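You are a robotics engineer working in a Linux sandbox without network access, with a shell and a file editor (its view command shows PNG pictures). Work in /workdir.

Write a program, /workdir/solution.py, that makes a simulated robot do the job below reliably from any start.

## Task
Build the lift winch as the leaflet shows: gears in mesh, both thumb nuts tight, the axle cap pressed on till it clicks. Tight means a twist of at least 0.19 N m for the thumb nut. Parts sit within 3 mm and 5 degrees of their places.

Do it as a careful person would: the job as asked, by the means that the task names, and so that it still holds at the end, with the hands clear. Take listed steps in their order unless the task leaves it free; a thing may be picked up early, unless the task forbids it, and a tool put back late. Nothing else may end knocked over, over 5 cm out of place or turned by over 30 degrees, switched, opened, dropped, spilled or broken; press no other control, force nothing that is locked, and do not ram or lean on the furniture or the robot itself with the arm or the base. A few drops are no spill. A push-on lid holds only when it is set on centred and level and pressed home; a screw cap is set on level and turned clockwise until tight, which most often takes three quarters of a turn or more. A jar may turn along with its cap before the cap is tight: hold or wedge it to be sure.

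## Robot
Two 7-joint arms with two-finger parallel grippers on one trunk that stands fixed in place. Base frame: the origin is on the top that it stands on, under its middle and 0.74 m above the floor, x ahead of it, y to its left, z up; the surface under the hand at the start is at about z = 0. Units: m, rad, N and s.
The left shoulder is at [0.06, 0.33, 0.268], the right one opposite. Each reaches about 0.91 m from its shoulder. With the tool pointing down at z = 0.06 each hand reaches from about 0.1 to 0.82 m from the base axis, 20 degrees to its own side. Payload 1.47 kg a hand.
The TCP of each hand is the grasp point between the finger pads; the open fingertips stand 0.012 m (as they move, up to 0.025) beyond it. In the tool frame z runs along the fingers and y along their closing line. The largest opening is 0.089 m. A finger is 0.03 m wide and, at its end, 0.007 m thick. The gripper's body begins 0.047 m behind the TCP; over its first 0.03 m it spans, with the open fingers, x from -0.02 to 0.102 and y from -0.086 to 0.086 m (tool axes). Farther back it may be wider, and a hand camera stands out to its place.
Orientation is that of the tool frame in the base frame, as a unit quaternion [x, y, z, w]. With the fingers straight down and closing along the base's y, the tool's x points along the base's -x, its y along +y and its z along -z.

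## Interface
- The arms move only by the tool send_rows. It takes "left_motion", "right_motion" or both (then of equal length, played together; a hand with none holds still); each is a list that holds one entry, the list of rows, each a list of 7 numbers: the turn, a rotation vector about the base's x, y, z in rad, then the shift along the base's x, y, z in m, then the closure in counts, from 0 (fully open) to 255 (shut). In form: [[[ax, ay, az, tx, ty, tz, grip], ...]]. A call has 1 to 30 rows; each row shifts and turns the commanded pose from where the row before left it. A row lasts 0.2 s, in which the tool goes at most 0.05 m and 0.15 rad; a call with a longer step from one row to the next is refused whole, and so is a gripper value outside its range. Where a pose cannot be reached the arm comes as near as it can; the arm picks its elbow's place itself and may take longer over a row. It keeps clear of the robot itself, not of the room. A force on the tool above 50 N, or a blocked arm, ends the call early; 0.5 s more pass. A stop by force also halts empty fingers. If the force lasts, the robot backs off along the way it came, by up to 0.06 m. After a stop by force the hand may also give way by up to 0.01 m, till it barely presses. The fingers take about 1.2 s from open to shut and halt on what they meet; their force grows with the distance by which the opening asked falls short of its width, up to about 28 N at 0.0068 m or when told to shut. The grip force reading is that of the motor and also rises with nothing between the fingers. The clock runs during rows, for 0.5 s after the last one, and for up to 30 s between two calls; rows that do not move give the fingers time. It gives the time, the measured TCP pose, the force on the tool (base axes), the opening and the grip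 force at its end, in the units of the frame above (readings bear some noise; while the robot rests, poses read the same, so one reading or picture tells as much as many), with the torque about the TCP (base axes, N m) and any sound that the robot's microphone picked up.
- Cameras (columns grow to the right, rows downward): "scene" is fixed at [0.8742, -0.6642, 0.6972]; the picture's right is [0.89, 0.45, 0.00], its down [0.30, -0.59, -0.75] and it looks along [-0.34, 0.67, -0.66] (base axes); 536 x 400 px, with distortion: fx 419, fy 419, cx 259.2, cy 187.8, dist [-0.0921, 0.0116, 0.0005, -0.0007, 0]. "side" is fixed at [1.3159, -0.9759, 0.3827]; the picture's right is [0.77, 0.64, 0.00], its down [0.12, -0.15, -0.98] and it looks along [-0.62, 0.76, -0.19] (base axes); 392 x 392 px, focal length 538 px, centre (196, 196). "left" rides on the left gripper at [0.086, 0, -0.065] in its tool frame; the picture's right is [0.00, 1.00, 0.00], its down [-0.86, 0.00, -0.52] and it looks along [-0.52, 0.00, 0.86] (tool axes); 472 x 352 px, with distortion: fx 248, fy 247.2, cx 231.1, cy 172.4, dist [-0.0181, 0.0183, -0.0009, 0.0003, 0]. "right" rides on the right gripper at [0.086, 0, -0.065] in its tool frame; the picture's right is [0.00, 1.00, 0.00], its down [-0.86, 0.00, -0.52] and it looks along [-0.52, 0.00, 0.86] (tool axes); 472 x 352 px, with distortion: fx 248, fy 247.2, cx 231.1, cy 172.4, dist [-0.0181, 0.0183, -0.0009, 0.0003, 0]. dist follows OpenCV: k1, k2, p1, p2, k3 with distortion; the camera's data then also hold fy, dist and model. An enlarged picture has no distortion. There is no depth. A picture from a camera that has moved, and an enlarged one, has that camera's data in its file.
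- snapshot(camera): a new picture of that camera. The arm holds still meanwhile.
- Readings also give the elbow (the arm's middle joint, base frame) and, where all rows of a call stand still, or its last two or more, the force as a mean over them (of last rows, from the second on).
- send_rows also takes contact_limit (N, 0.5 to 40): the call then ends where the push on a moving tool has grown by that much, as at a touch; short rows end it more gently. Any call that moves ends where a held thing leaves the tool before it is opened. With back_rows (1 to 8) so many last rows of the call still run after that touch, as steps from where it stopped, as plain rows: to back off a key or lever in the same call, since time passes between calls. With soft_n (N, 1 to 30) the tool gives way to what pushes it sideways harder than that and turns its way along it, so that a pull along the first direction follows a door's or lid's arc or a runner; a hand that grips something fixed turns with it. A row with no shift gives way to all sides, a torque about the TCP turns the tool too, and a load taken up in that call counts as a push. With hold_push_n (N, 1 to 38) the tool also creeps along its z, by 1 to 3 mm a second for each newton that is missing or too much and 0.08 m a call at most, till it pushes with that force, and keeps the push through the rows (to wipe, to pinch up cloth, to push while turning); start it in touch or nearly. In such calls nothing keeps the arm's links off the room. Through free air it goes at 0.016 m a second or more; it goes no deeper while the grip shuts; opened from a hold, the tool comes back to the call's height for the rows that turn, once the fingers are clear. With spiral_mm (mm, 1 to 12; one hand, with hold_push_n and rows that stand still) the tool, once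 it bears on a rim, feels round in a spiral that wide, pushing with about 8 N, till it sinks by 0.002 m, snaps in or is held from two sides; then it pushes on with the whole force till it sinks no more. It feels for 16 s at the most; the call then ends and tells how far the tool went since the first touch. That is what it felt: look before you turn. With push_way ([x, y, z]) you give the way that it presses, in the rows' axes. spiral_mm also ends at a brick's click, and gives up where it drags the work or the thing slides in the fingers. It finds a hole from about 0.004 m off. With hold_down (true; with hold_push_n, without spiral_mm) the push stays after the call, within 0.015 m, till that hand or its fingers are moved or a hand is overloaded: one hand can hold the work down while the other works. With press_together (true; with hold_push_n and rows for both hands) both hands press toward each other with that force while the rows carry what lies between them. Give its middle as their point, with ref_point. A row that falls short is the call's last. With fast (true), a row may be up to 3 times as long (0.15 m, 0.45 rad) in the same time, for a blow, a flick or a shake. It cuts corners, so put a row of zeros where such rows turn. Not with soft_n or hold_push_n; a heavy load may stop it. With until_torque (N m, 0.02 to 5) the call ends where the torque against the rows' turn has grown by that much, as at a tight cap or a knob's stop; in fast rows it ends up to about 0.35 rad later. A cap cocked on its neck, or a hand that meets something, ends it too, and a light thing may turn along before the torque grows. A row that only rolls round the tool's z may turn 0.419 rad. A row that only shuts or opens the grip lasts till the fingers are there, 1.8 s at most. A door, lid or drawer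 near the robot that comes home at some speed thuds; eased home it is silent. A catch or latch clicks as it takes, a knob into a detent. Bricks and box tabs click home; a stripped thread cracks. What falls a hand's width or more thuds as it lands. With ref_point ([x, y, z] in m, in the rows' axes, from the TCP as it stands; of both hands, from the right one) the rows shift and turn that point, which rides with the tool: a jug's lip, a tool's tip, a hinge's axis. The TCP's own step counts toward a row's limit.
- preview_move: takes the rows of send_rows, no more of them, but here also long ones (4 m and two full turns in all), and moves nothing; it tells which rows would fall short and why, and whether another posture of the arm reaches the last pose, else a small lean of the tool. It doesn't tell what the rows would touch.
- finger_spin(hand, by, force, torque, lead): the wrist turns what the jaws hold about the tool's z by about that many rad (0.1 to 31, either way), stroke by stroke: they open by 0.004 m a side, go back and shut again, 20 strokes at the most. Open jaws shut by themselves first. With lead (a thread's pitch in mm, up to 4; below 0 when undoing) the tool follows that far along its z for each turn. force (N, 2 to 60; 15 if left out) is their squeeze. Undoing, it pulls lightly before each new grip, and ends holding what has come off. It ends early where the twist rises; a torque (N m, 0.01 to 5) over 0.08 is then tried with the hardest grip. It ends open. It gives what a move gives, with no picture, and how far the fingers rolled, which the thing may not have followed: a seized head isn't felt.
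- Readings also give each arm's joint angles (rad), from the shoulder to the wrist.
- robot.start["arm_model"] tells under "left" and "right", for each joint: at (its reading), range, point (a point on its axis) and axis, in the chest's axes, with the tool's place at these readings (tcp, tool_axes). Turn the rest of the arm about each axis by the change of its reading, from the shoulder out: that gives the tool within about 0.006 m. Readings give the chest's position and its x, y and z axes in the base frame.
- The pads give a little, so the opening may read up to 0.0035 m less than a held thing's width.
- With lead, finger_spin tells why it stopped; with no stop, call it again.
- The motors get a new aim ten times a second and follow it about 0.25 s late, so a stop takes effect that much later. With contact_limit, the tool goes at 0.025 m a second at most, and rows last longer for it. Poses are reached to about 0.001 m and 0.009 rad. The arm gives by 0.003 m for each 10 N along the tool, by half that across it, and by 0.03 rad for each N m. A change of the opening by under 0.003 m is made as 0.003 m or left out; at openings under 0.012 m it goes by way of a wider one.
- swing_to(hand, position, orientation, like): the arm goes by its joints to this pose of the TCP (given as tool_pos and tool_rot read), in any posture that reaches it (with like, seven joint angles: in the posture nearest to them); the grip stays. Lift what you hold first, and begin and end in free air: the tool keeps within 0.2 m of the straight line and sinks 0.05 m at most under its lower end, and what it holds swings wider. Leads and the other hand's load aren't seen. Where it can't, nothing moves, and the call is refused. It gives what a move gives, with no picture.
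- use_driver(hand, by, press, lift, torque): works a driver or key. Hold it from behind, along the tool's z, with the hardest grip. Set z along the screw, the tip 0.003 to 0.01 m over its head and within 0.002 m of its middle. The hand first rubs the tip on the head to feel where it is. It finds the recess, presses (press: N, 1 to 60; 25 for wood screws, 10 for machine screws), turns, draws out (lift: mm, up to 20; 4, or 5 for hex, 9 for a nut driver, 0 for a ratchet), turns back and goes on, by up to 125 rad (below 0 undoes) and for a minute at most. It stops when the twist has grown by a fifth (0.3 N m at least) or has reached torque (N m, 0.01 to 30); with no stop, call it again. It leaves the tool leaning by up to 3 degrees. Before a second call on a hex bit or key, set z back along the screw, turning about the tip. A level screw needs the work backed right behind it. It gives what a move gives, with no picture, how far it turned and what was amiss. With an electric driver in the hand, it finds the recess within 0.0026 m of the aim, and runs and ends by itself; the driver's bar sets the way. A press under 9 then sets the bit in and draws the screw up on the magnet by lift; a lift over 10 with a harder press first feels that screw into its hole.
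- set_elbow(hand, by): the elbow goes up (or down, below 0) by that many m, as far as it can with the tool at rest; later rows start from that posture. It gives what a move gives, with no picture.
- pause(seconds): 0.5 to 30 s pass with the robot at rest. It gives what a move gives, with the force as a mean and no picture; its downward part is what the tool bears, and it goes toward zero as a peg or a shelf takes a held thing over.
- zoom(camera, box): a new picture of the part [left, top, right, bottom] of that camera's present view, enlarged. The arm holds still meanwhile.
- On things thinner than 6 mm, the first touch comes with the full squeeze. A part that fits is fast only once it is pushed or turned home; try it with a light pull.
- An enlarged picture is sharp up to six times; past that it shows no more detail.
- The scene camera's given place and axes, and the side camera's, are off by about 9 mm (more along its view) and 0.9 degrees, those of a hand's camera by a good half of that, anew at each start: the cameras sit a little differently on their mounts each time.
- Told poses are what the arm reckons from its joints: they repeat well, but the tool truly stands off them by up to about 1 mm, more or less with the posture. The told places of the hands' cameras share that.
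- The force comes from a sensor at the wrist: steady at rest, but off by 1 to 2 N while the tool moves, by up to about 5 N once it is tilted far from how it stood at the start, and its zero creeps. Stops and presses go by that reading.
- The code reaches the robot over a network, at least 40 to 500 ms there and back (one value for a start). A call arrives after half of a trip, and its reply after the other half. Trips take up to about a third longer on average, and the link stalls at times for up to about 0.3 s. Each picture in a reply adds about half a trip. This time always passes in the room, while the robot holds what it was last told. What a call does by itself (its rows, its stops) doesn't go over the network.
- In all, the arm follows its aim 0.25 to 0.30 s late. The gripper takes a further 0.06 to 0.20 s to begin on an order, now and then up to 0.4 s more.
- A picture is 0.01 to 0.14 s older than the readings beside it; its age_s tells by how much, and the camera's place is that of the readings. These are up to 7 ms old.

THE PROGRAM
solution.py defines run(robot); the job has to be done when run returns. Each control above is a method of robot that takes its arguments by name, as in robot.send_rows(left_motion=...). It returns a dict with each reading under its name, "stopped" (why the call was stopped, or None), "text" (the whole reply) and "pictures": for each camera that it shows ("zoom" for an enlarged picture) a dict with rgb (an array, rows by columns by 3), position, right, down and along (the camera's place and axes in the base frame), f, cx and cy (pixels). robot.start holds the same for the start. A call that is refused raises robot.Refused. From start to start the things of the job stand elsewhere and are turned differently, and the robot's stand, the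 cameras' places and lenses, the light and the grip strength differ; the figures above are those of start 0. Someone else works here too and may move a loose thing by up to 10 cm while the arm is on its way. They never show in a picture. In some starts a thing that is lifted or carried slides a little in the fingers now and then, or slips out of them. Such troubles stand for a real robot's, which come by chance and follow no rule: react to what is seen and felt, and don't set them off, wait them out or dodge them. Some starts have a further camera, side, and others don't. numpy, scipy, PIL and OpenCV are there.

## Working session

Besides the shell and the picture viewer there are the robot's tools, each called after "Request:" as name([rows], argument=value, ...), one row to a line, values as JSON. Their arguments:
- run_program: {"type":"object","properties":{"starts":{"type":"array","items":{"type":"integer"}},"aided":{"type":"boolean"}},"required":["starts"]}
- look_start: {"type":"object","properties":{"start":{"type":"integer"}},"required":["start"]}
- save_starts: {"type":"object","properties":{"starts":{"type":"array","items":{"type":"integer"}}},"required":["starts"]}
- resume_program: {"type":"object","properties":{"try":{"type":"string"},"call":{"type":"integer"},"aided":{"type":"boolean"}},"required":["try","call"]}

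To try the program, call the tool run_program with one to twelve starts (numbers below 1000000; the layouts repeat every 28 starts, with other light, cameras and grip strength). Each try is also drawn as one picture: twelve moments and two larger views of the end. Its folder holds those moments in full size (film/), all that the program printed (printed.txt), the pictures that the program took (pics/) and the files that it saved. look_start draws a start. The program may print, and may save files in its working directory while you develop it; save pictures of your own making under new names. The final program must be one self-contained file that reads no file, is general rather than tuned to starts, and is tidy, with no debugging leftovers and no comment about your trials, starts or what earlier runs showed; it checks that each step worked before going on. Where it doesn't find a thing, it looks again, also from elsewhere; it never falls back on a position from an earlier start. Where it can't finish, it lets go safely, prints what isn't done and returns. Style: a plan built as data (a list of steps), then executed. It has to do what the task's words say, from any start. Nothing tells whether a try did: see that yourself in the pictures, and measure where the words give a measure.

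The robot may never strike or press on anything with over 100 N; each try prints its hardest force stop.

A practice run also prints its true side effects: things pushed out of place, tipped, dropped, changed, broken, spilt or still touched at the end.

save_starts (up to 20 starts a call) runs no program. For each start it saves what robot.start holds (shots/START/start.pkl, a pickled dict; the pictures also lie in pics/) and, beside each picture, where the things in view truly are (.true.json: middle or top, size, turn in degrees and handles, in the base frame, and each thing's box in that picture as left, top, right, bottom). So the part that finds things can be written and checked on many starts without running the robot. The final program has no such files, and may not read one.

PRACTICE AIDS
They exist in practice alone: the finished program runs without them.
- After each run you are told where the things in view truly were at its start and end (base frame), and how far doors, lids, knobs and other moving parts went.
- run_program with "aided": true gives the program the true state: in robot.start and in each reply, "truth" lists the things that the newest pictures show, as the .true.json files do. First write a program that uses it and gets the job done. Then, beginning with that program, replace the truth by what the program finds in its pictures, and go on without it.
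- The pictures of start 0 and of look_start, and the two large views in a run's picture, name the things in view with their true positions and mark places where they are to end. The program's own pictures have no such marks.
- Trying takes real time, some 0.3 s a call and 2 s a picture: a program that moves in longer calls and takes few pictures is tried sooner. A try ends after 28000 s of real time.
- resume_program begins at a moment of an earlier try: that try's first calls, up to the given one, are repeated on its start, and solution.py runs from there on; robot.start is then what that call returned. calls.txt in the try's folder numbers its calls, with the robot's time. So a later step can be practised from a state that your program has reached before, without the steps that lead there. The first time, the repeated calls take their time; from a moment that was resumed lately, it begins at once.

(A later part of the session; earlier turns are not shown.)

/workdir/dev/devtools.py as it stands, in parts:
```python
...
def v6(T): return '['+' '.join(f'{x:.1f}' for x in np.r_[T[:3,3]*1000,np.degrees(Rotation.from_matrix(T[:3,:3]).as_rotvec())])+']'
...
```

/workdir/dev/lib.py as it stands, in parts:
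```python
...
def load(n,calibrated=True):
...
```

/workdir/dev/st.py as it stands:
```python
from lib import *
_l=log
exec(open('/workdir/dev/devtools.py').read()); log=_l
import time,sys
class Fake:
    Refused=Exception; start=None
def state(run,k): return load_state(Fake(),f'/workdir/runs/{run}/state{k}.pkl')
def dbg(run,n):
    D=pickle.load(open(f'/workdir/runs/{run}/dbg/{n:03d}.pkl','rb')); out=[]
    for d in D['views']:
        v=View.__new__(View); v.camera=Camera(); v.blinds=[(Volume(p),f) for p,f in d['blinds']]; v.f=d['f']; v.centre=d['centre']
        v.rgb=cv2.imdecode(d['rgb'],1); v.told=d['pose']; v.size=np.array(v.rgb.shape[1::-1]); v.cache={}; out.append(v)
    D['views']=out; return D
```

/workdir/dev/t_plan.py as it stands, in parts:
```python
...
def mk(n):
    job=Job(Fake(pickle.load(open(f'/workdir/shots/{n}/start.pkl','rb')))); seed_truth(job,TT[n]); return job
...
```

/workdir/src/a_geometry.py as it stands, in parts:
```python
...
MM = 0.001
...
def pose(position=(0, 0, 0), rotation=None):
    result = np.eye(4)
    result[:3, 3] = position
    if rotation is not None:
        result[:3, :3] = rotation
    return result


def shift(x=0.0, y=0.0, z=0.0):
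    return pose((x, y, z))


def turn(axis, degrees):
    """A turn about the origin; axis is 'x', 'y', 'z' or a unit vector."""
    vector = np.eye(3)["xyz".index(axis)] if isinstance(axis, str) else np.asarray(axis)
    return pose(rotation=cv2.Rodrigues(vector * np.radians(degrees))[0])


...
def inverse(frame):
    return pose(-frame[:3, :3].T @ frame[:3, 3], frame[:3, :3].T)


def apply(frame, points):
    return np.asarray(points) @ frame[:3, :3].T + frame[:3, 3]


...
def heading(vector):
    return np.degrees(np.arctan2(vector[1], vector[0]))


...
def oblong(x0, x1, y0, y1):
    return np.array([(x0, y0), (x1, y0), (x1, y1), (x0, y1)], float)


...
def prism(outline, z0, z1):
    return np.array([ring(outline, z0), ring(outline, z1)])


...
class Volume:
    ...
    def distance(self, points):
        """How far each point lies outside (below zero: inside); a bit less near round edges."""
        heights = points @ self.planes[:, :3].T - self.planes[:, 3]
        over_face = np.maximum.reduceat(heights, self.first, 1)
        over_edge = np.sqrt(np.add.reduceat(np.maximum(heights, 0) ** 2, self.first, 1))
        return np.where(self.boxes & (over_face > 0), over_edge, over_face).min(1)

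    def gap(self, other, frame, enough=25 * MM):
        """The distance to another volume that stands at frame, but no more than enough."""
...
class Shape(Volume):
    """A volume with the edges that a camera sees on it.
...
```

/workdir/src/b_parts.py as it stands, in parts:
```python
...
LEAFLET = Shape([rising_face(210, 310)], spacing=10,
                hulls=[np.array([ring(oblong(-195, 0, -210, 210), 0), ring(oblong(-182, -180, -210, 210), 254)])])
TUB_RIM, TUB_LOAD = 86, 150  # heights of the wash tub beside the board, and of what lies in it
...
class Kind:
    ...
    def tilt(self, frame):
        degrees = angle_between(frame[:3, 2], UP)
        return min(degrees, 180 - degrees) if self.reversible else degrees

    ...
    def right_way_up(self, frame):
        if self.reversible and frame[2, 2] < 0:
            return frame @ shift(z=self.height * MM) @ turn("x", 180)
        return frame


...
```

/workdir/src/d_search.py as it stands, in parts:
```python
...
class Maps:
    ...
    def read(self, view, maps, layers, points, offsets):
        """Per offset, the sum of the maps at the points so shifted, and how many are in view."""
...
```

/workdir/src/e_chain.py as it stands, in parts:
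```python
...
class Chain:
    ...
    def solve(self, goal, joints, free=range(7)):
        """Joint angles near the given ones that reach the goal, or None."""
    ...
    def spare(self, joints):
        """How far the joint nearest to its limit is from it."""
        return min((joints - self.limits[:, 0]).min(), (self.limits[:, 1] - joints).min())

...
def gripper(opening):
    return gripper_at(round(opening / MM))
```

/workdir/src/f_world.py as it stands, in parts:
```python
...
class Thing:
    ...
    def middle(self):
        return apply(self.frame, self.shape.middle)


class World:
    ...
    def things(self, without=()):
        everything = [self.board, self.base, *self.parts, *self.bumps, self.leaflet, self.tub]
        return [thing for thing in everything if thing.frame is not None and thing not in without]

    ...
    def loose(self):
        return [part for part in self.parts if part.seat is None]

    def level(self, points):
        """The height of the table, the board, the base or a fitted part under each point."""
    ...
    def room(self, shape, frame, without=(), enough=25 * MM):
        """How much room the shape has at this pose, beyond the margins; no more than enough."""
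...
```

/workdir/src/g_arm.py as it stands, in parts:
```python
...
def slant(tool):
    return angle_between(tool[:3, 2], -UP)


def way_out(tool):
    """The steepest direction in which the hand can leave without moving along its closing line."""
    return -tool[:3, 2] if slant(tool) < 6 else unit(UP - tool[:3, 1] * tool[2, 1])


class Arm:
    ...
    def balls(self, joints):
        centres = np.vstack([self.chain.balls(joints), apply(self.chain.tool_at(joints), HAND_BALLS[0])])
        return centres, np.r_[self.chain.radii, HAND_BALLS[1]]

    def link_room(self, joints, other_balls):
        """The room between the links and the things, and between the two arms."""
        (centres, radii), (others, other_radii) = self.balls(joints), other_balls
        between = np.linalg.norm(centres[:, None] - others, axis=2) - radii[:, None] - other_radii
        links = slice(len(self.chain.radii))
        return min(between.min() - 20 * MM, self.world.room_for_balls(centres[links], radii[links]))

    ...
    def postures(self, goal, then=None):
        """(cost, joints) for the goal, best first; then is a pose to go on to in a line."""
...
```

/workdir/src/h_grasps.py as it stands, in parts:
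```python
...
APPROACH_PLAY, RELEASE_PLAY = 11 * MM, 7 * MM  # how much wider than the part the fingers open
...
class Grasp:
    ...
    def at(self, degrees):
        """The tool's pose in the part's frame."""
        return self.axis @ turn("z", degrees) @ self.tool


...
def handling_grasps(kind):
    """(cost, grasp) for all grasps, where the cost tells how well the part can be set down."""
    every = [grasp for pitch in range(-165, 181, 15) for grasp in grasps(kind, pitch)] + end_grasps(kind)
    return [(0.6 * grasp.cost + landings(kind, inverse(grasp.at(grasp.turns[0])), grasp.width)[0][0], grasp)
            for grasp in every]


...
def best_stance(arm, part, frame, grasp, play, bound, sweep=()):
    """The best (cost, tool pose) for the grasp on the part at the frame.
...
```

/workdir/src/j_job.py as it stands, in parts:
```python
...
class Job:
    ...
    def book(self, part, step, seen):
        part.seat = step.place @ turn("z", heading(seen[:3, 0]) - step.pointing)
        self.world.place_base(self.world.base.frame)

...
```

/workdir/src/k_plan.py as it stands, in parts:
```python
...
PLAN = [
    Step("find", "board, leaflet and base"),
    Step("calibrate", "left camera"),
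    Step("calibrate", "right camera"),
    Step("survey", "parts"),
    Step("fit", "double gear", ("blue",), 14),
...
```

Request:
run_program(starts=[2,3,4,7,9])

```text
start 2: the program ran to its end; ended at 1632 s after 750 calls; force stops 0; side effects: none; picture: runs/034_start2/film.png
truly, at the start (base frame, m): winch base middle [0.465, -0.07, 0.061], turned 90.0 degrees; double gear middle [0.339, -0.331, 0.011], turned -149.0 degrees; drive pinion middle [0.36, -0.173, 0.037], turned 119.0 degrees; brass collar middle [0.651, -0.006, 0.018], turned -120.0 degrees; drum gear middle [0.429, -0.283, 0.021], turned 145.0 degrees; string drum middle [0.555, -0.415, 0.021], turned 107.0 degrees; white spacer middle [0.618, 0.163, 0.026], turned 74.0 degrees; black pillar middle [0.411, 0.11, 0.038], turned -178.0 degrees; black pillar middle [0.449, 0.29, 0.008], turned 177.0 degrees; top plate middle [0.6, -0.07, 0.025], turned 90.0 degrees; winch crank middle [0.579, -0.296, 0.029], turned 90.0 degrees; thumb nut middle [0.557, 0.095, 0.018], turned 90.0 degrees; thumb nut middle [0.505, 0.173, 0.018], turned -31.0 degrees; axle cap middle [0.494, 0.063, 0.019], turned 62.0 degrees; winch project board middle [0.525, -0.07, 0.011], turned 90.0 degrees; winch leaflet middle [0.209, -0.062, 0.133], turned 90.0 degrees
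truly, at the end (base frame, m): winch base middle [0.465, -0.07, 0.061], turned 90.0 degrees; double gear middle [0.465, -0.07, 0.037], turned -92.0 degrees; drive pinion middle [0.465, -0.107, 0.063], turned 179.0 degrees; brass collar middle [0.465, -0.034, 0.032], turned -21.0 degrees; drum gear middle [0.465, -0.033, 0.047], turned -102.0 degrees; string drum middle [0.466, -0.033, 0.062], turned 74.0 degrees; white spacer middle [0.465, -0.07, 0.062], turned 176.0 degrees; black pillar middle [0.466, -0.155, 0.051], turned 120.0 degrees; black pillar middle [0.465, 0.015, 0.051], turned 105.0 degrees; top plate middle [0.465, -0.07, 0.081], turned 90.0 degrees; winch crank middle [0.477, -0.107, 0.104], turned -1.0 degrees; thumb nut middle [0.465, -0.155, 0.09], turned 146.0 degrees; thumb nut middle [0.465, 0.015, 0.09], turned 167.0 degrees; axle cap middle [0.465, -0.107, 0.107], turned -13.0 degrees; orange t-shirt middle [0.18, -0.544, 0.039], its own corners (two of the hem, then the upper outer ends) [[0.185, -0.463, 0.006], [0.203, -0.539, 0.005], [0.082, -0.56, 0.005], [0.253, -0.483, 0.007]], the middle of its top edge [0.128, -0.636, 0.006], 17% lying open; wash tub middle [0.17, -0.535, 0.043], turned 90.0 degrees
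fit: double gear (blue): the double gear slipped out of the fingers
fit: brass collar (red): the brass collar slipped out of the fingers
fit: black pillar (back stud): the black pillar slipped out of the fingers
done
real 2434 MB 625

start 3: the program ran to its end; ended at 353 s after 229 calls; force stops 0; side effects: none; picture: runs/034_start3/film.png
truly, at the start (base frame, m): winch base middle [0.465, -0.07, 0.061], turned 90.0 degrees; double gear middle [0.581, -0.332, 0.023], turned 76.0 degrees; drive pinion middle [0.668, -0.043, 0.049], turned -56.0 degrees; brass collar middle [0.598, -0.209, 0.018], turned 80.0 degrees; drum gear middle [0.35, -0.339, 0.015], turned -39.0 degrees; string drum middle [0.56, -0.425, 0.014], turned -29.0 degrees; white spacer middle [0.609, 0.191, 0.026], turned 136.0 degrees; black pillar middle [0.359, 0.058, 0.026], turned -157.0 degrees; black pillar middle [0.362, 0.227, 0.026], turned 58.0 degrees; top plate middle [0.6, -0.07, 0.025], turned 90.0 degrees; winch crank middle [0.658, -0.366, 0.029], turned -172.0 degrees; thumb nut middle [0.568, 0.137, 0.018], turned -18.0 degrees; thumb nut middle [0.351, 0.17, 0.006], turned 69.0 degrees; axle cap middle [0.614, 0.07, 0.019], turned -79.0 degrees; winch project board middle [0.525, -0.07, 0.011], turned 90.0 degrees; winch leaflet middle [0.219, -0.056, 0.133], turned 90.0 degrees
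truly, at the end (base frame, m): winch base middle [0.465, -0.07, 0.061], turned 90.0 degrees; double gear middle [0.465, -0.07, 0.037], turned -5.0 degrees; drive pinion middle [0.465, -0.106, 0.063], turned 33.0 degrees; brass collar middle [0.465, -0.033, 0.032], turned -112.0 degrees; drum gear middle [0.253, -0.331, 0.009], turned -27.0 degrees; string drum middle [0.56, -0.425, 0.014], turned -29.0 degrees; white spacer middle [0.609, 0.191, 0.026], turned 136.0 degrees; black pillar middle [0.359, 0.058, 0.026], turned -157.0 degrees; black pillar middle [0.362, 0.227, 0.026], turned 58.0 degrees; top plate middle [0.6, -0.07, 0.025], turned 90.0 degrees; winch crank middle [0.658, -0.366, 0.029], turned -172.0 degrees; thumb nut middle [0.568, 0.137, 0.018], turned -18.0 degrees; thumb nut middle [0.351, 0.17, 0.006], turned 69.0 degrees; axle cap middle [0.614, 0.07, 0.019], turned -79.0 degrees; orange t-shirt middle [0.18, -0.544, 0.039], its own corners (two of the hem, then the upper outer ends) [[0.185, -0.463, 0.006], [0.203, -0.539, 0.005], [0.082, -0.56, 0.005], [0.253, -0.483, 0.007]], the middle of its top edge [0.128, -0.636, 0.006], 17% lying open; wash tub middle [0.17, -0.535, 0.043], turned 90.0 degrees
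fit: drum gear (red): the drum gear is no longer under the hand
fit: drum gear (red): the drum gear is not where it was seen
fit: drum gear (red): the hands cannot get at the drum gear
Not done from 7 fit: drum gear (red)
real 430 MB 586

start 4: the program ran to its end; ended at 1233 s after 689 calls; force stops 0; side effects: none; picture: runs/034_start4/film.png
truly, at the start (base frame, m): winch base middle [0.497, -0.037, 0.061], turned -77.0 degrees; double gear middle [0.525, -0.297, 0.023], turned -11.0 degrees; drive pinion middle [0.555, -0.24, 0.049], turned 86.0 degrees; brass collar middle [0.438, -0.251, 0.018], turned 27.0 degrees; drum gear middle [0.399, -0.365, 0.021], turned 116.0 degrees; string drum middle [0.546, -0.399, 0.026], turned 167.0 degrees; white spacer middle [0.481, 0.153, 0.026], turned -11.0 degrees; black pillar middle [0.383, 0.06, 0.038], turned 59.0 degrees; black pillar middle [0.403, 0.246, 0.038], turned -128.0 degrees; top plate middle [0.6, -0.07, 0.025], turned 90.0 degrees; winch crank middle [0.63, -0.295, 0.029], turned 49.0 degrees; thumb nut middle [0.685, 0.01, 0.01], turned 89.0 degrees; thumb nut middle [0.351, 0.222, 0.006], turned 32.0 degrees; axle cap middle [0.69, 0.152, 0.007], turned -2.0 degrees; winch leaflet middle [0.196, 0.021, 0.133], turned 94.0 degrees; winch project board middle [0.525, -0.07, 0.011], turned 90.0 degrees
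truly, at the end (base frame, m): winch base middle [0.497, -0.037, 0.061], turned -77.0 degrees; double gear middle [0.498, -0.037, 0.037], turned 61.0 degrees; drive pinion middle [0.489, -0.001, 0.063], turned -77.0 degrees; brass collar middle [0.506, -0.072, 0.032], turned 170.0 degrees; drum gear middle [0.505, -0.072, 0.047], turned 135.0 degrees; string drum middle [0.506, -0.072, 0.062], turned -44.0 degrees; white spacer middle [0.497, -0.037, 0.062], turned -50.0 degrees; black pillar middle [0.479, 0.046, 0.051], turned 101.0 degrees; black pillar middle [0.516, -0.119, 0.051], turned -170.0 degrees; top plate middle [0.498, -0.036, 0.081], turned -77.0 degrees; winch crank middle [0.477, -0.003, 0.104], turned -167.0 degrees; thumb nut middle [0.478, 0.046, 0.09], turned 122.0 degrees; thumb nut middle [0.516, -0.119, 0.09], turned -161.0 degrees; axle cap middle [0.489, -0.001, 0.107], turned -1.0 degrees; orange t-shirt middle [0.18, -0.544, 0.039], its own corners (two of the hem, then the upper outer ends) [[0.185, -0.463, 0.006], [0.203, -0.539, 0.005], [0.082, -0.56, 0.005], [0.253, -0.483, 0.007]], the middle of its top edge [0.128, -0.636, 0.006], 17% lying open; wash tub middle [0.17, -0.535, 0.043], turned 90.0 degrees
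fit: winch crank (yellow): the winch crank does not find its pin
done
real 2154 MB 1072

start 7: the program ran to its end; ended at 1072 s after 582 calls; force stops 0; side effects: none; picture: runs/034_start7/film.png
truly, at the start (base frame, m): winch base middle [0.465, -0.07, 0.061], turned 90.0 degrees; double gear middle [0.413, -0.275, 0.023], turned -93.0 degrees; drive pinion middle [0.5, -0.301, 0.049], turned 104.0 degrees; brass collar middle [0.469, -0.254, 0.018], turned 129.0 degrees; drum gear middle [0.636, -0.286, 0.021], turned -21.0 degrees; string drum middle [0.481, -0.435, 0.014], turned 137.0 degrees; white spacer middle [0.603, 0.228, 0.026], turned -70.0 degrees; black pillar middle [0.354, 0.077, 0.026], turned 103.0 degrees; black pillar middle [0.569, 0.162, 0.038], turned 83.0 degrees; top plate middle [0.6, -0.07, 0.025], turned 90.0 degrees; winch crank middle [0.591, -0.219, 0.029], turned -43.0 degrees; thumb nut middle [0.487, 0.066, 0.018], turned 54.0 degrees; thumb nut middle [0.561, 0.311, 0.006], turned 139.0 degrees; axle cap middle [0.69, 0.01, 0.007], turned 149.0 degrees; winch leaflet middle [0.211, 0.039, 0.133], turned 84.0 degrees; winch project board middle [0.525, -0.07, 0.011], turned 90.0 degrees
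truly, at the end (base frame, m): winch base middle [0.465, -0.07, 0.061], turned 90.0 degrees; double gear middle [0.465, -0.07, 0.037], turned 145.0 degrees; drive pinion middle [0.464, -0.106, 0.063], turned -176.0 degrees; brass collar middle [0.464, -0.033, 0.032], turned -69.0 degrees; drum gear middle [0.465, -0.033, 0.047], turned 49.0 degrees; string drum middle [0.465, -0.033, 0.062], turned -46.0 degrees; white spacer middle [0.465, -0.07, 0.062], turned 151.0 degrees; black pillar middle [0.465, -0.154, 0.051], turned 128.0 degrees; black pillar middle [0.465, 0.015, 0.051], turned 25.0 degrees; top plate middle [0.465, -0.069, 0.081], turned 90.0 degrees; winch crank middle [0.477, -0.106, 0.104], turned 4.0 degrees; thumb nut middle [0.465, -0.155, 0.09], turned -48.0 degrees; thumb nut middle [0.465, 0.015, 0.09], turned -140.0 degrees; axle cap middle [0.465, -0.106, 0.107], turned -55.0 degrees; orange t-shirt middle [0.18, -0.544, 0.039], its own corners (two of the hem, then the upper outer ends) [[0.185, -0.463, 0.006], [0.203, -0.539, 0.005], [0.082, -0.56, 0.005], [0.253, -0.483, 0.007]], the middle of its top edge [0.128, -0.636, 0.006], 17% lying open; wash tub middle [0.17, -0.535, 0.043], turned 90.0 degrees
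done
real 1771 MB 1146

start 9: the program ran to its end; ended at 166 s after 117 calls; force stops 0; side effects: none; picture: runs/034_start9/film.png
truly, at the start (base frame, m): winch base middle [0.44, -0.11, 0.061], turned -123.0 degrees; double gear middle [0.45, -0.277, 0.023], turned 147.0 degrees; drive pinion middle [0.472, -0.358, 0.049], turned -129.0 degrees; brass collar middle [0.682, -0.155, 0.007], turned 89.0 degrees; drum gear middle [0.354, -0.331, 0.015], turned -58.0 degrees; string drum middle [0.549, -0.423, 0.014], turned -123.0 degrees; white spacer middle [0.443, 0.282, 0.014], turned -41.0 degrees; black pillar middle [0.476, 0.074, 0.038], turned 60.0 degrees; black pillar middle [0.378, 0.202, 0.038], turned 4.0 degrees; top plate middle [0.6, -0.07, 0.025], turned 90.0 degrees; winch crank middle [0.655, -0.274, 0.029], turned -120.0 degrees; thumb nut middle [0.688, -0.055, 0.006], turned -148.0 degrees; thumb nut middle [0.367, 0.159, 0.011], turned -156.0 degrees; axle cap middle [0.612, 0.07, 0.019], turned 78.0 degrees; winch project board middle [0.525, -0.07, 0.011], turned 90.0 degrees; winch leaflet middle [0.198, -0.047, 0.133], turned 80.0 degrees
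truly, at the end (base frame, m): winch base middle [0.44, -0.11, 0.061], turned -123.0 degrees; double gear middle [0.44, -0.11, 0.037], turned -114.0 degrees; drive pinion middle [0.472, -0.358, 0.049], turned -129.0 degrees; brass collar middle [0.682, -0.155, 0.007], turned 89.0 degrees; drum gear middle [0.354, -0.331, 0.015], turned -58.0 degrees; string drum middle [0.549, -0.423, 0.014], turned -123.0 degrees; white spacer middle [0.443, 0.282, 0.014], turned -41.0 degrees; black pillar middle [0.476, 0.074, 0.038], turned 60.0 degrees; black pillar middle [0.378, 0.202, 0.038], turned 4.0 degrees; top plate middle [0.6, -0.07, 0.025], turned 90.0 degrees; winch crank middle [0.655, -0.274, 0.029], turned -120.0 degrees; thumb nut middle [0.688, -0.055, 0.006], turned -148.0 degrees; thumb nut middle [0.367, 0.159, 0.011], turned -156.0 degrees; axle cap middle [0.612, 0.07, 0.019], turned 78.0 degrees; orange t-shirt middle [0.18, -0.544, 0.039], its own corners (two of the hem, then the upper outer ends) [[0.185, -0.463, 0.006], [0.203, -0.539, 0.005], [0.082, -0.56, 0.005], [0.253, -0.483, 0.007]], the middle of its top edge [0.128, -0.636, 0.006], 17% lying open; wash tub middle [0.17, -0.535, 0.043], turned 90.0 degrees
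fit: brass collar (red): the hands cannot get at the brass collar
Not done from 5 fit: brass collar (red)
real 198 MB 571
```

```bash
cd /workdir && grep -c . runs/034_*/log.txt; grep -E "LEANT|REFUSED|pop" runs/034_*/log.txt | cut -c1-250; echo; dev/lg 034_start9 200 | tail -22; echo; dev/lg 034_start3 200 | tail -42
```

```text
runs/034_start2/log.txt:323
runs/034_start3/log.txt:96
runs/034_start4/log.txt:292
runs/034_start7/log.txt:252
runs/034_start9/log.txt:49

77s c81 search drum gear False 0.5467 [355.0 -329.2 5.3 18.9 -6.0 -147.8]
77s c81 search thumb nut False 0.5225 [371.9 160.1 7.2 71.3 -17.9 -153.6]
77s c81 search brass collar False 0.3471 [687.3 -155.5 5.3 -121.7 3.4 131.8]
77s c81 surveyed #3
77s c81 ===== 4 fit: double gear (blue)
106s c86 candidates [(0, np.float32(0.55)), (174, np.float32(0.35)), (0, np.float32(0.52)), (174, np.float32(0.35))]
106s c86 inspected double gear right 0.5465 [449.7 -275.7 10.9 0 0 3.2] [449.4 -275.5 10.2 0.6 0.3 4.3] #4
106s c86 plan double gear right 0.645 0.0276 [0 0 38.2 0 180.0 0] [449.7 -275.7 49.1 168.1 -64.2 0] [440.2 -108.6 24.7 0.2 0 102.0]
117s c91 last look 0.6152 [-0.8 -0.5 0 0 0 0] #5
122s c94 gripped double gear 0.0278 0.0276 [-0.5 0 0.3 -0.2 0.1 -0.2] [-0.7  0.3  0.2]
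130s c99 in hand 0.5709 [1.1 0.4 0.8 0 -0.2 0.1] 0.5719 [0.9 0.4 1.2 0 -0.7 0] #6
130s c100 base 0.6161 [1.2 0.1 0.1 0 0 0.1] #7
134s c103 touch [-0.1 0 0 0 0 0] [-0.4 0.4 47.3 0 0 0] 61.31 [-0.7 -0.5  0.2]
137s c104 lowered 0 6 [0.7 0 12.9 0 0 -135.0] [-1.1 -0.8  0.7]
137s c104 reached True [0.7 0 12.9 0 0 -135.0]
140s c107 base 0.6777 [0.1 -0.2 0.1 0 0 0] #8
140s c108 gauged double gear 0.5276 [-0.2 0 13.6 0 0 -134.7] #9
140s c108 ===== 5 fit: brass collar (red)
146s c112 candidates [(89, np.float32(0.66)), (2, np.float32(0.22)), (89, np.float32(0.68))]
148s c114 candidates [(88, np.float32(0.64)), (7, np.float32(0.17)), (87, np.float32(0.63))]
148s c114 inspected brass collar right 0.643 [687.6 -154.8 6.1 -123.5 1.3 127.8] [687.3 -155.5 5.3 -121.7 3.4 131.8] #10
148s c114 TROUBLE the hands cannot get at the brass collar

211s c135 gauged brass collar 0.523 [36.5 0.3 12.7 0 0 88.6] #15
211s c135 ===== 6 fit: drive pinion (yellow)
217s c139 candidates [(0, np.float32(0.63)), (0, np.float32(0.63)), (0, np.float32(0.47)), (0, np.float32(0.63)), (180, np.float32(0.39)), (0, np.float32(0.62)), (179, np.float32(0.42))]
217s c139 inspected drive pinion right 0.6269 [667.9 -42.4 11.9 0 0 32.7] [667.5 -43.6 11.9 0 0 33.3] #16
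217s c139 plan drive pinion right 1.106 0.014 [0 0 62.5 0 180.0 0] [667.9 -42.4 74.4 -93.7 153.7 0] [465.3 -106.3 25.4 0.2 0 120.2]
227s c143 last look 0.6482 [0.6 0.3 0 0 0 0] #17
233s c146 gripped drive pinion 0.0132 0.014 [-0.9 -0.1 -0.3 -0.1 0.4 -0.1] [0.2 0.3 0.1]
240s c151 in hand 0.5344 [-0.7 0.1 0.2 0 0 -4.2] 0.4187 [-1.7 0.1 0.7 0 -2.0 -2.7] #18
240s c152 base 0.654 [0.9 0.6 0.4 0 0 0] #19
244s c155 touch [0.1 0.1 0 0 0 0] [0 0.3 73.1 0.5 -0.3 0.1] 87.15 [0.4 0.  0.1]
248s c156 lowered 0 6 [-36.5 0.8 13.2 0.4 -0.1 30.1] [0.  0.  0.7]
248s c156 reached True [-36.5 0.8 13.2 0.4 -0.1 30.1]
251s c159 base 0.652 [-0.2 0 0 0 0 0] #20
251s c160 gauged drive pinion 0.537 [-36.5 0.1 15.0 0 0 34.6] #21
251s c160 ===== 7 fit: drum gear (red)
258s c164 candidates [(14, np.float32(0.73)), (14, np.float32(0.71)), (14, np.float32(0.43)), (14, np.float32(0.73)), (164, np.float32(0.36)), (14, np.float32(0.73)), (14, np.float32(0.73))]
258s c164 inspected drum gear right 0.7347 [352.2 -338.5 6.0 -17.6 -6.1 141.5] [351.8 -339.2 6.8 -6.8 -12.8 53.1] #22
258s c164 plan drum gear right 1.598 0.0516 [0 0 24.8 0 180.0 0] [346.1 -338.6 30.0 -178.6 -0.5 -22.2] [464.5 -32.6 37.8 0.1 0.1 67.3]
268s c168 last look 0.01883 [0.5 -0.1 0.1 0 0 0] #23
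268s c168 TROUBLE the drum gear is no longer under the hand
278s c173 candidates [(13, np.float32(0.0)), (13, np.float32(0.0)), (10, np.float32(0.0)), (12, np.float32(0.0)), (166, np.float32(0.0)), (4, np.float32(0.02)), (90, np.float32(0.04))]
286s c176 candidates [(6, np.float32(0.0)), (5, np.float32(0.01)), (2, np.float32(0.01)), (5, np.float32(0.0)), (169, np.float32(0.0)), (3, np.float32(0.01)), (131, np.float32(0.03))]
290s c178 candidates [(3, np.float32(0.0)), (5, np.float32(0.01)), (1, np.float32(0.01)), (5, np.float32(0.0)), (172, np.float32(0.0)), (21, np.float32(0.01)), (73, np.float32(0.03))]
290s c178 inspected drum gear right 0.02763 [358.7 -347.7 21.7 0.8 73.4 0.5] [352.2 -338.5 6.0 -17.6 -6.1 141.5] #24
290s c178 TROUBLE the drum gear is not where it was seen
327s c223 fixture winch base 0.3419 [-0.3 0 0 0 0 -0.1]
327s c223 fixture project board 0.3204 [0 -0.2 -0.1 0 0 -0.1]
327s c223 fixture leaflet 0.4754 [0 0.4 0 0 0 0]
327s c223 kept string drum 0.5753 [0.6 0.8 -0.1 -0.1 0.3 1.2]
327s c223 kept winch crank 0.3723 [-0.2 -2.0 1.7 -0.4 0.7 0.9]
327s c223 kept top plate 0.8225 [1.2 -0.3 0.6 0.1 -0.1 -0.1]
327s c223 kept black pillar 0.61 [0.5 0.5 0.3 -0.2 -0.3 -6.0]
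327s c223 kept black pillar 0.7131 [0.6 1.2 0.8 0 0 -4.5]
327s c223 kept thumb nut 0.6332 [0.2 0.9 0.6 0.6 0.6 0.4]
327s c223 kept thumb nut 0.5899 [0.4 1.2 0.9 1.6 0 -1.2]
327s c223 kept white spacer 0.5313 [0.5 1.3 1.0 0.5 0.1 1.2]
327s c223 kept axle cap 0.5392 [0.5 0.9 0.9 0.4 -0.8 -12.4]
327s c223 search drum gear True 0.5098 [252.8 -329.8 -0.1 -0.1 -0.3 63.8]
327s c223 surveyed #25
340s c228 candidates [(0, np.float32(0.73)), (0, np.float32(0.72)), (0, np.float32(0.39)), (0, np.float32(0.74)), (179, np.float32(0.33)), (0, np.float32(0.73)), (139, np.float32(0.23))]
340s c228 inspected drum gear right 0.7386 [252.9 -330.2 -0.2 0 0 153.8] [252.8 -329.8 -0.1 -0.1 -0.3 63.8] #26
340s c228 TROUBLE the hands cannot get at the drum gear
```

View /workdir/runs/034_start3/film.png

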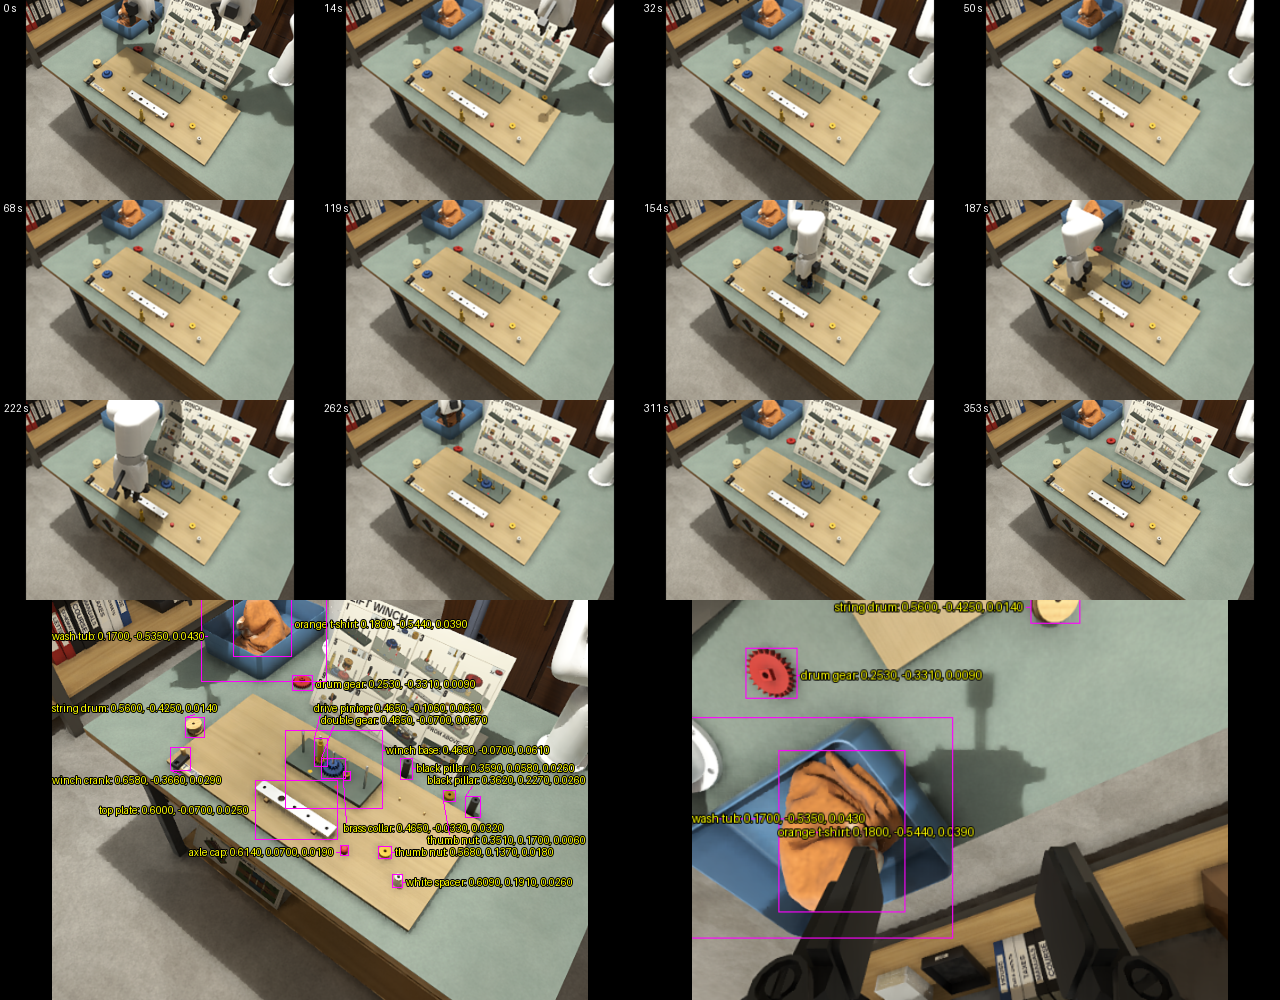

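```bash
cd /workdir/dev && export OMP_NUM_THREADS=1 OPENBLAS_NUM_THREADS=1 && cat > t_why.py <<'EOF'
exec(open('/workdir/dev/st.py').read())
import collections
def why(run,name,k=99):
    j=state(run,k); w=j.world; p=[p for p in w.loose() if p.name==name][0]
    print(run,name,v6(p.frame),'leaflet',v6(w.leaflet.frame),'board',v6(w.board.frame),'tub',w.tub.shape and (w.tub.shape.low,w.tub.shape.high))
    for a in j.arms:
        C=collections.Counter(); ok=[]
        for cost,g in handling_grasps(p.kind):
            up=(p.frame@g.axis)[2,:3]; level=heading(up) if len(g.turns)>1 and abs(up[2])<.99 else 0
            for d in g.turns:
                tool=p.frame@g.at(level+d)
                if slant(tool)>=68: continue
                way=way_out(tool); above=[pose(way*r)@tool for r in (0,12*MM,35*MM,max(.03,.155-tool[2,3])/way[2])]
                bad=None
                for f,o in [(tool,g.width)]+[(e,g.width+APPROACH_PLAY) for e in above]:
                    if w.room(gripper(o),f,[p],1e-4)<0:
                        bad='table' if apply(f,gripper(o).bulk.corners)[:,2].min()<w.board.margin else [t.name for t in w.things([p]) if t.shape.bulk.gap(gripper(o).bulk,inverse(t.frame)@f,t.margin+1e-4)<t.margin][:1]; break
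                if bad is not None: C[str(bad)]+=1; continue
                Q=list(a.chain.postures(above[-1]))
                if not Q: C['no ik']+=1; continue
                R=[]
                for q in Q:
                    q2=a.chain.solve(tool,q)
                    if q2 is None or a.chain.spare(q2)<.08: continue
                    R.append((min(a.link_room(x,a.other.parked_balls) for x in (q,q2)),q2))
                if not R: C['no path']+=1; continue
                r,q=max(R,key=lambda e:e[0]); C['links' if r<=0 else 'ok']+=1
                ok.append((r,cost,tool,q))
        print(a.hand,dict(C))
        for r,c,t,q in sorted(ok,key=lambda e:-e[0])[:4]:
            cc,rr=a.chain.balls(q),a.chain.radii
            print(f'  room {r*1000:.1f} cost {c:.1f} slant {slant(t):.0f}',v6(t),q,((LEAFLET.bulk.distance(apply(inverse(w.leaflet.frame),cc))-rr)*1000).round())
if __name__=='__main__': why(sys.argv[1],sys.argv[2])
EOF
(timeout 500 python t_why.py 034_start9 "brass collar" > /tmp/p1.txt 2>&1 &); timeout 500 python t_why.py 034_start3 "drum gear"; sleep 20; cat /tmp/p1.txt
```

```text
034_start3 drum gear [252.9 -330.2 -0.2 0.0 -0.0 153.8] leaflet [315.1 -56.2 -0.1 -0.0 0.0 -0.3] board [524.4 -71.1 -0.1 -0.0 -0.0 -0.1] tub (array([ 0.  , -0.65,  0.  ]), array([ 0.32, -0.42,  0.15]))
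right {'table': 15984, "['leaflet']": 556, "['tub']": 44}
left {'table': 15984, "['leaflet']": 556, "['tub']": 44}
034_start9 brass collar [687.6 -154.8 6.1 -123.5 1.3 127.8] leaflet [292.8 -62.0 0.0 0.0 -0.0 -10.4] board [524.9 -69.4 -0.1 -0.0 0.0 -0.1] tub (array([ 0.  , -0.66,  0.  ]), array([ 0.33, -0.42,  0.15]))
right {'table': 18652, 'links': 10, "['project board']": 60}
  room -12.2 cost 4.7 slant 2 [693.1 -155.0 27.4 -179.9 3.5 3.1] [ 0.76  1.1  -0.83  1.23  0.8   1.18 -0.07] [ 33.  -6.   1.  39. 101. 207. 173. 140. 264. 294. 330. 360. 391. 393. 415. 452.]
  room -12.7 cost 4.9 slant 2 [694.4 -155.0 27.4 -179.9 3.5 3.1] [ 0.75  1.1  -0.83  1.22  0.8   1.18 -0.07] [ 32.  -7.   0.  39. 101. 207. 174. 140. 264. 295. 330. 361. 392. 394. 416. 453.]
  room -13.1 cost 5.1 slant 2 [695.6 -155.1 27.4 -179.9 3.5 3.1] [ 0.75  1.11 -0.83  1.21  0.8   1.19 -0.06] [ 32.  -7.  -0.  38. 101. 207. 174. 141. 264. 295. 331. 362. 393. 395. 417. 454.]
  room -13.6 cost 5.2 slant 2 [696.9 -155.1 27.3 -179.9 3.5 3.1] [ 0.75  1.11 -0.83  1.2   0.81  1.19 -0.06] [ 32.  -8.  -1.  38. 101. 207. 174. 141. 265. 295. 332. 363. 394. 396. 418. 455.]
left {'table': 18652, 'no ik': 10, "['project board']": 60}
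```

```bash
cd /workdir && grep -c "no longer under the hand" runs/03[034]_*/log.txt; grep -h "slipped" runs/03[034]_*/printed.txt | sort | uniq -c; for r in runs/03[034]_*; do if grep -q "no longer under" $r/log.txt; then echo $r; grep -B4 -A22 "no longer under" $r/log.txt | grep -E "inspected|search|TROUBLE" | cut -c1-170; fi; done; python - <<'EOF'
import pickle
TT=pickle.load(open('truth.pkl','rb'))
for t in TT[0]:
    if t['name'] in('wash tub','winch leaflet','winch project board'): print({k:v for k,v in t.items() if k!='box'})
EOF
ls shots/0/pics; grep -l "wash tub" -r shots runs/00*/ 2>/dev/null | head -3
```

```text
runs/030_start0/log.txt:0
runs/030_start10/log.txt:0
runs/030_start5/log.txt:0
runs/030_start6/log.txt:0
runs/033_start1/log.txt:1
runs/033_start10/log.txt:0
runs/033_start11/log.txt:0
runs/033_start12/log.txt:0
runs/033_start13/log.txt:0
runs/034_start2/log.txt:0
runs/034_start3/log.txt:1
runs/034_start4/log.txt:0
runs/034_start7/log.txt:0
runs/034_start9/log.txt:0
      2 fit: black pillar (back stud): the black pillar slipped out of the fingers
      1 fit: brass collar (red): the brass collar slipped out of the fingers
      1 fit: double gear (blue): the double gear slipped out of the fingers
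      1 fit: drive pinion (yellow): the drive pinion slipped out of the fingers
      1 fit: thumb nut (back stud): the thumb nut slipped out of the fingers
runs/033_start1
964s c484 inspected winch crank right 0.5465 [566.8 -265.8 12.5 -0.0 -0.0 77.1] [565.5 -265.3 11.5 0.5 -0.7 77.1] #82
974s c489 TROUBLE the winch crank is no longer under the hand
999s c503 inspected winch crank right 0.01533 [581.3 -231.4 64.4 160.1 51.2 -39.1] [566.8 -265.8 12.5 -0.0 -0.0 77.1] #85
999s c503 TROUBLE the winch crank is not where it was seen
1028s c548 search winch crank True 0.2723 [633.3 -206.0 11.5 2.2 0.7 64.9]
1028s c548 search winch crank False 0.2723 [633.3 -206.0 11.5 2.2 0.7 64.9]
1070s c557 inspected winch crank right 0.5106 [634.3 -207.2 12.8 0.0 -0.0 64.8] [633.3 -206.0 11.5 2.2 0.7 64.9] #88
runs/034_start3
258s c164 inspected drum gear right 0.7347 [352.2 -338.5 6.0 -17.6 -6.1 141.5] [351.8 -339.2 6.8 -6.8 -12.8 53.1] #22
268s c168 TROUBLE the drum gear is no longer under the hand
290s c178 inspected drum gear right 0.02763 [358.7 -347.7 21.7 0.8 73.4 0.5] [352.2 -338.5 6.0 -17.6 -6.1 141.5] #24
290s c178 TROUBLE the drum gear is not where it was seen
327s c223 search drum gear True 0.5098 [252.8 -329.8 -0.1 -0.1 -0.3 63.8]
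340s c228 inspected drum gear right 0.7386 [252.9 -330.2 -0.2 0.0 -0.0 153.8] [252.8 -329.8 -0.1 -0.1 -0.3 63.8] #26
340s c228 TROUBLE the hands cannot get at the drum gear
{'name': 'winch leaflet', 'centre': [0.221, -0.077, 0.133], 'size': [0.42, 0.193, 0.265], 'yaw': 93.0, 'tilt': 0, 'foot_top_z': [0.0, 0.265]}
{'name': 'winch project board', 'centre': [0.525, -0.07, 0.011], 'size': [0.66, 0.3, 0.021], 'yaw': 90.0, 'tilt': 0, 'foot_top_z': [0.0, 0.021]}
000_left.json
000_left.png
000_left.true.json
000_right.json
000_right.png
000_right.true.json
000_scene.json
000_scene.png
000_scene.true.json
000_side.json
000_side.png
000_side.true.json
runs/005_start1/log.pkl
runs/008_start6/log.pkl
runs/009_start0/log.pkl
```

```bash
cd /workdir/dev && export OMP_NUM_THREADS=1 OPENBLAS_NUM_THREADS=1 && cat > t_mc.py <<'EOF'
exec(open('/workdir/dev/t_plan.py').read().split("if __name__")[0])
def scene(n,k):
    job=mk(n); w=job.world
    w.tub.shape=Shape([prism(oblong(0,322,-650,-420),0,TUB_RIM),prism(oblong(0,302,-630,-440),0,TUB_LOAD)],spacing=50)
    for p in w.parts:
        if p.name!='top plate': p.frame[2,3]=w.level(apply(p.frame,p.shape.corners)).max()
    for step in PLAN[4:k]:
        if step.action=='fit': job.book([p for p in w.loose() if p.name==step.subject][0],step,step.place)
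    return job,[p for p in w.loose() if p.name==PLAN[k].subject][0]
def settle(w,p,F):
    c=apply(F,p.shape.bulk.corners); low=c[c[:,2]<c[:,2].min()+3*MM]; lv=w.level(low)
    if np.ptp(lv)>MM or lv.max()>0.03: return None
    F=shift(z=lv.max()-c[:,2].min())@F; m=apply(F,p.shape.middle)
    if m[0]>0.72 or m[0]<0.2: return None
    if any(t.shape.bulk.gap(p.shape.bulk,inverse(t.frame)@shift(z=MM)@F,2*MM)<0.2*MM for t in w.things([p])): return None
    return F
def cases(mode,count,seed):
    R=np.random.default_rng(seed); ks=[k for k,s in enumerate(PLAN) if s.action=='fit']; out=[]
    while len(out)<count:
        n,k=int(R.integers(14)),int(R.choice(ks)); job,p=scene(n,k); w=job.world
        for _ in range(50):
            if mode=='moved':
                a,d=R.uniform(0,2*np.pi),R.uniform(.07,.1); m=pose(p.middle)
                F=shift(d*np.cos(a),d*np.sin(a))@m@turn('z',R.uniform(-20,20))@inverse(m)@p.frame
            else:
                tilts=[180] if p.name in('thumb nut','drum gear','double gear') else [0,180] if p.name=='top plate' else [90] if p.name!='winch crank' else [0,90]
                F=pose((R.uniform(.32,.72),R.uniform(-.42,.3),0))@turn('z',R.uniform(0,360))@turn('x',R.choice(tilts))@pose(-p.shape.middle)
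                F=p.kind.right_way_up(F)
            F=settle(w,p,F)
            if F is not None: out.append((n,k,F)); break
    return out
def feasible(job,p):
    for a in sorted(job.arms,key=lambda a:-a.side*p.middle[1]):
        for c,g in sorted(handling_grasps(p.kind),key=lambda e:e[0]):
            if best_stance(a,p,p.frame,g,APPROACH_PLAY,np.inf)[1] is not None: return c
if __name__=='__main__':
    mode=sys.argv[1]; C=cases(mode,int(sys.argv[2]),0) if sys.argv[2].isdigit() else pickle.load(open(sys.argv[2],'rb')); bad=[]
    for n,k,F in C:
        job,p=scene(n,k); p.frame=F; t0=time.time()
        c=feasible(job,p)
        if c is None:
            w=job.world; near=sorted((t.shape.bulk.gap(p.shape.bulk,inverse(t.frame)@F,.1),t.name) for t in w.things([p]) if not(t is w.board and p.middle[2]-p.shape.radius*0>0 and apply(F,p.shape.corners)[:,2].min()>.008))[:2]
            print(n,k,p.name,(p.middle*1000).round(),'tilt',round(p.kind.tilt(F)),[(nm,round(g*1000)) for g,nm in near],f'{time.time()-t0:.0f}s',flush=True); bad.append((n,k,F))
    print(len(bad),'of',len(C)); pickle.dump(bad,open(sys.argv[3],'wb'))
EOF
(timeout 3000 python t_mc.py moved 300 /tmp/bad_moved.pkl > /tmp/p1.txt 2>&1 &); (timeout 3000 python t_mc.py dropped 300 /tmp/bad_dropped.pkl > /tmp/p2.txt 2>&1 &) ; sleep 570; cat /tmp/p1.txt /tmp/p2.txt
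```

```text
2 13 thumb nut [469.  55.  17.] tilt 0 [('axle cap', 6), ('winch base', 8)] 10s
1 of 300
12 17 winch crank [346. 186.  10.] tilt 90 [('project board', 3), ('leaflet', 65)] 1s
13 5 brass collar [ 322. -187.    8.] tilt 90 [('leaflet', 2), ('project board', 43)] 6s
5 18 axle cap [325.  15.   8.] tilt 90 [('winch base', 9), ('leaflet', 13)] 6s
9 13 thumb nut [332.  85.   6.] tilt 180 [('leaflet', 0), ('project board', 31)] 7s
1 12 top plate [401. -89.  16.] tilt 0 [('winch base', 1), ('drum gear', 21)] 2s
5 of 300
```

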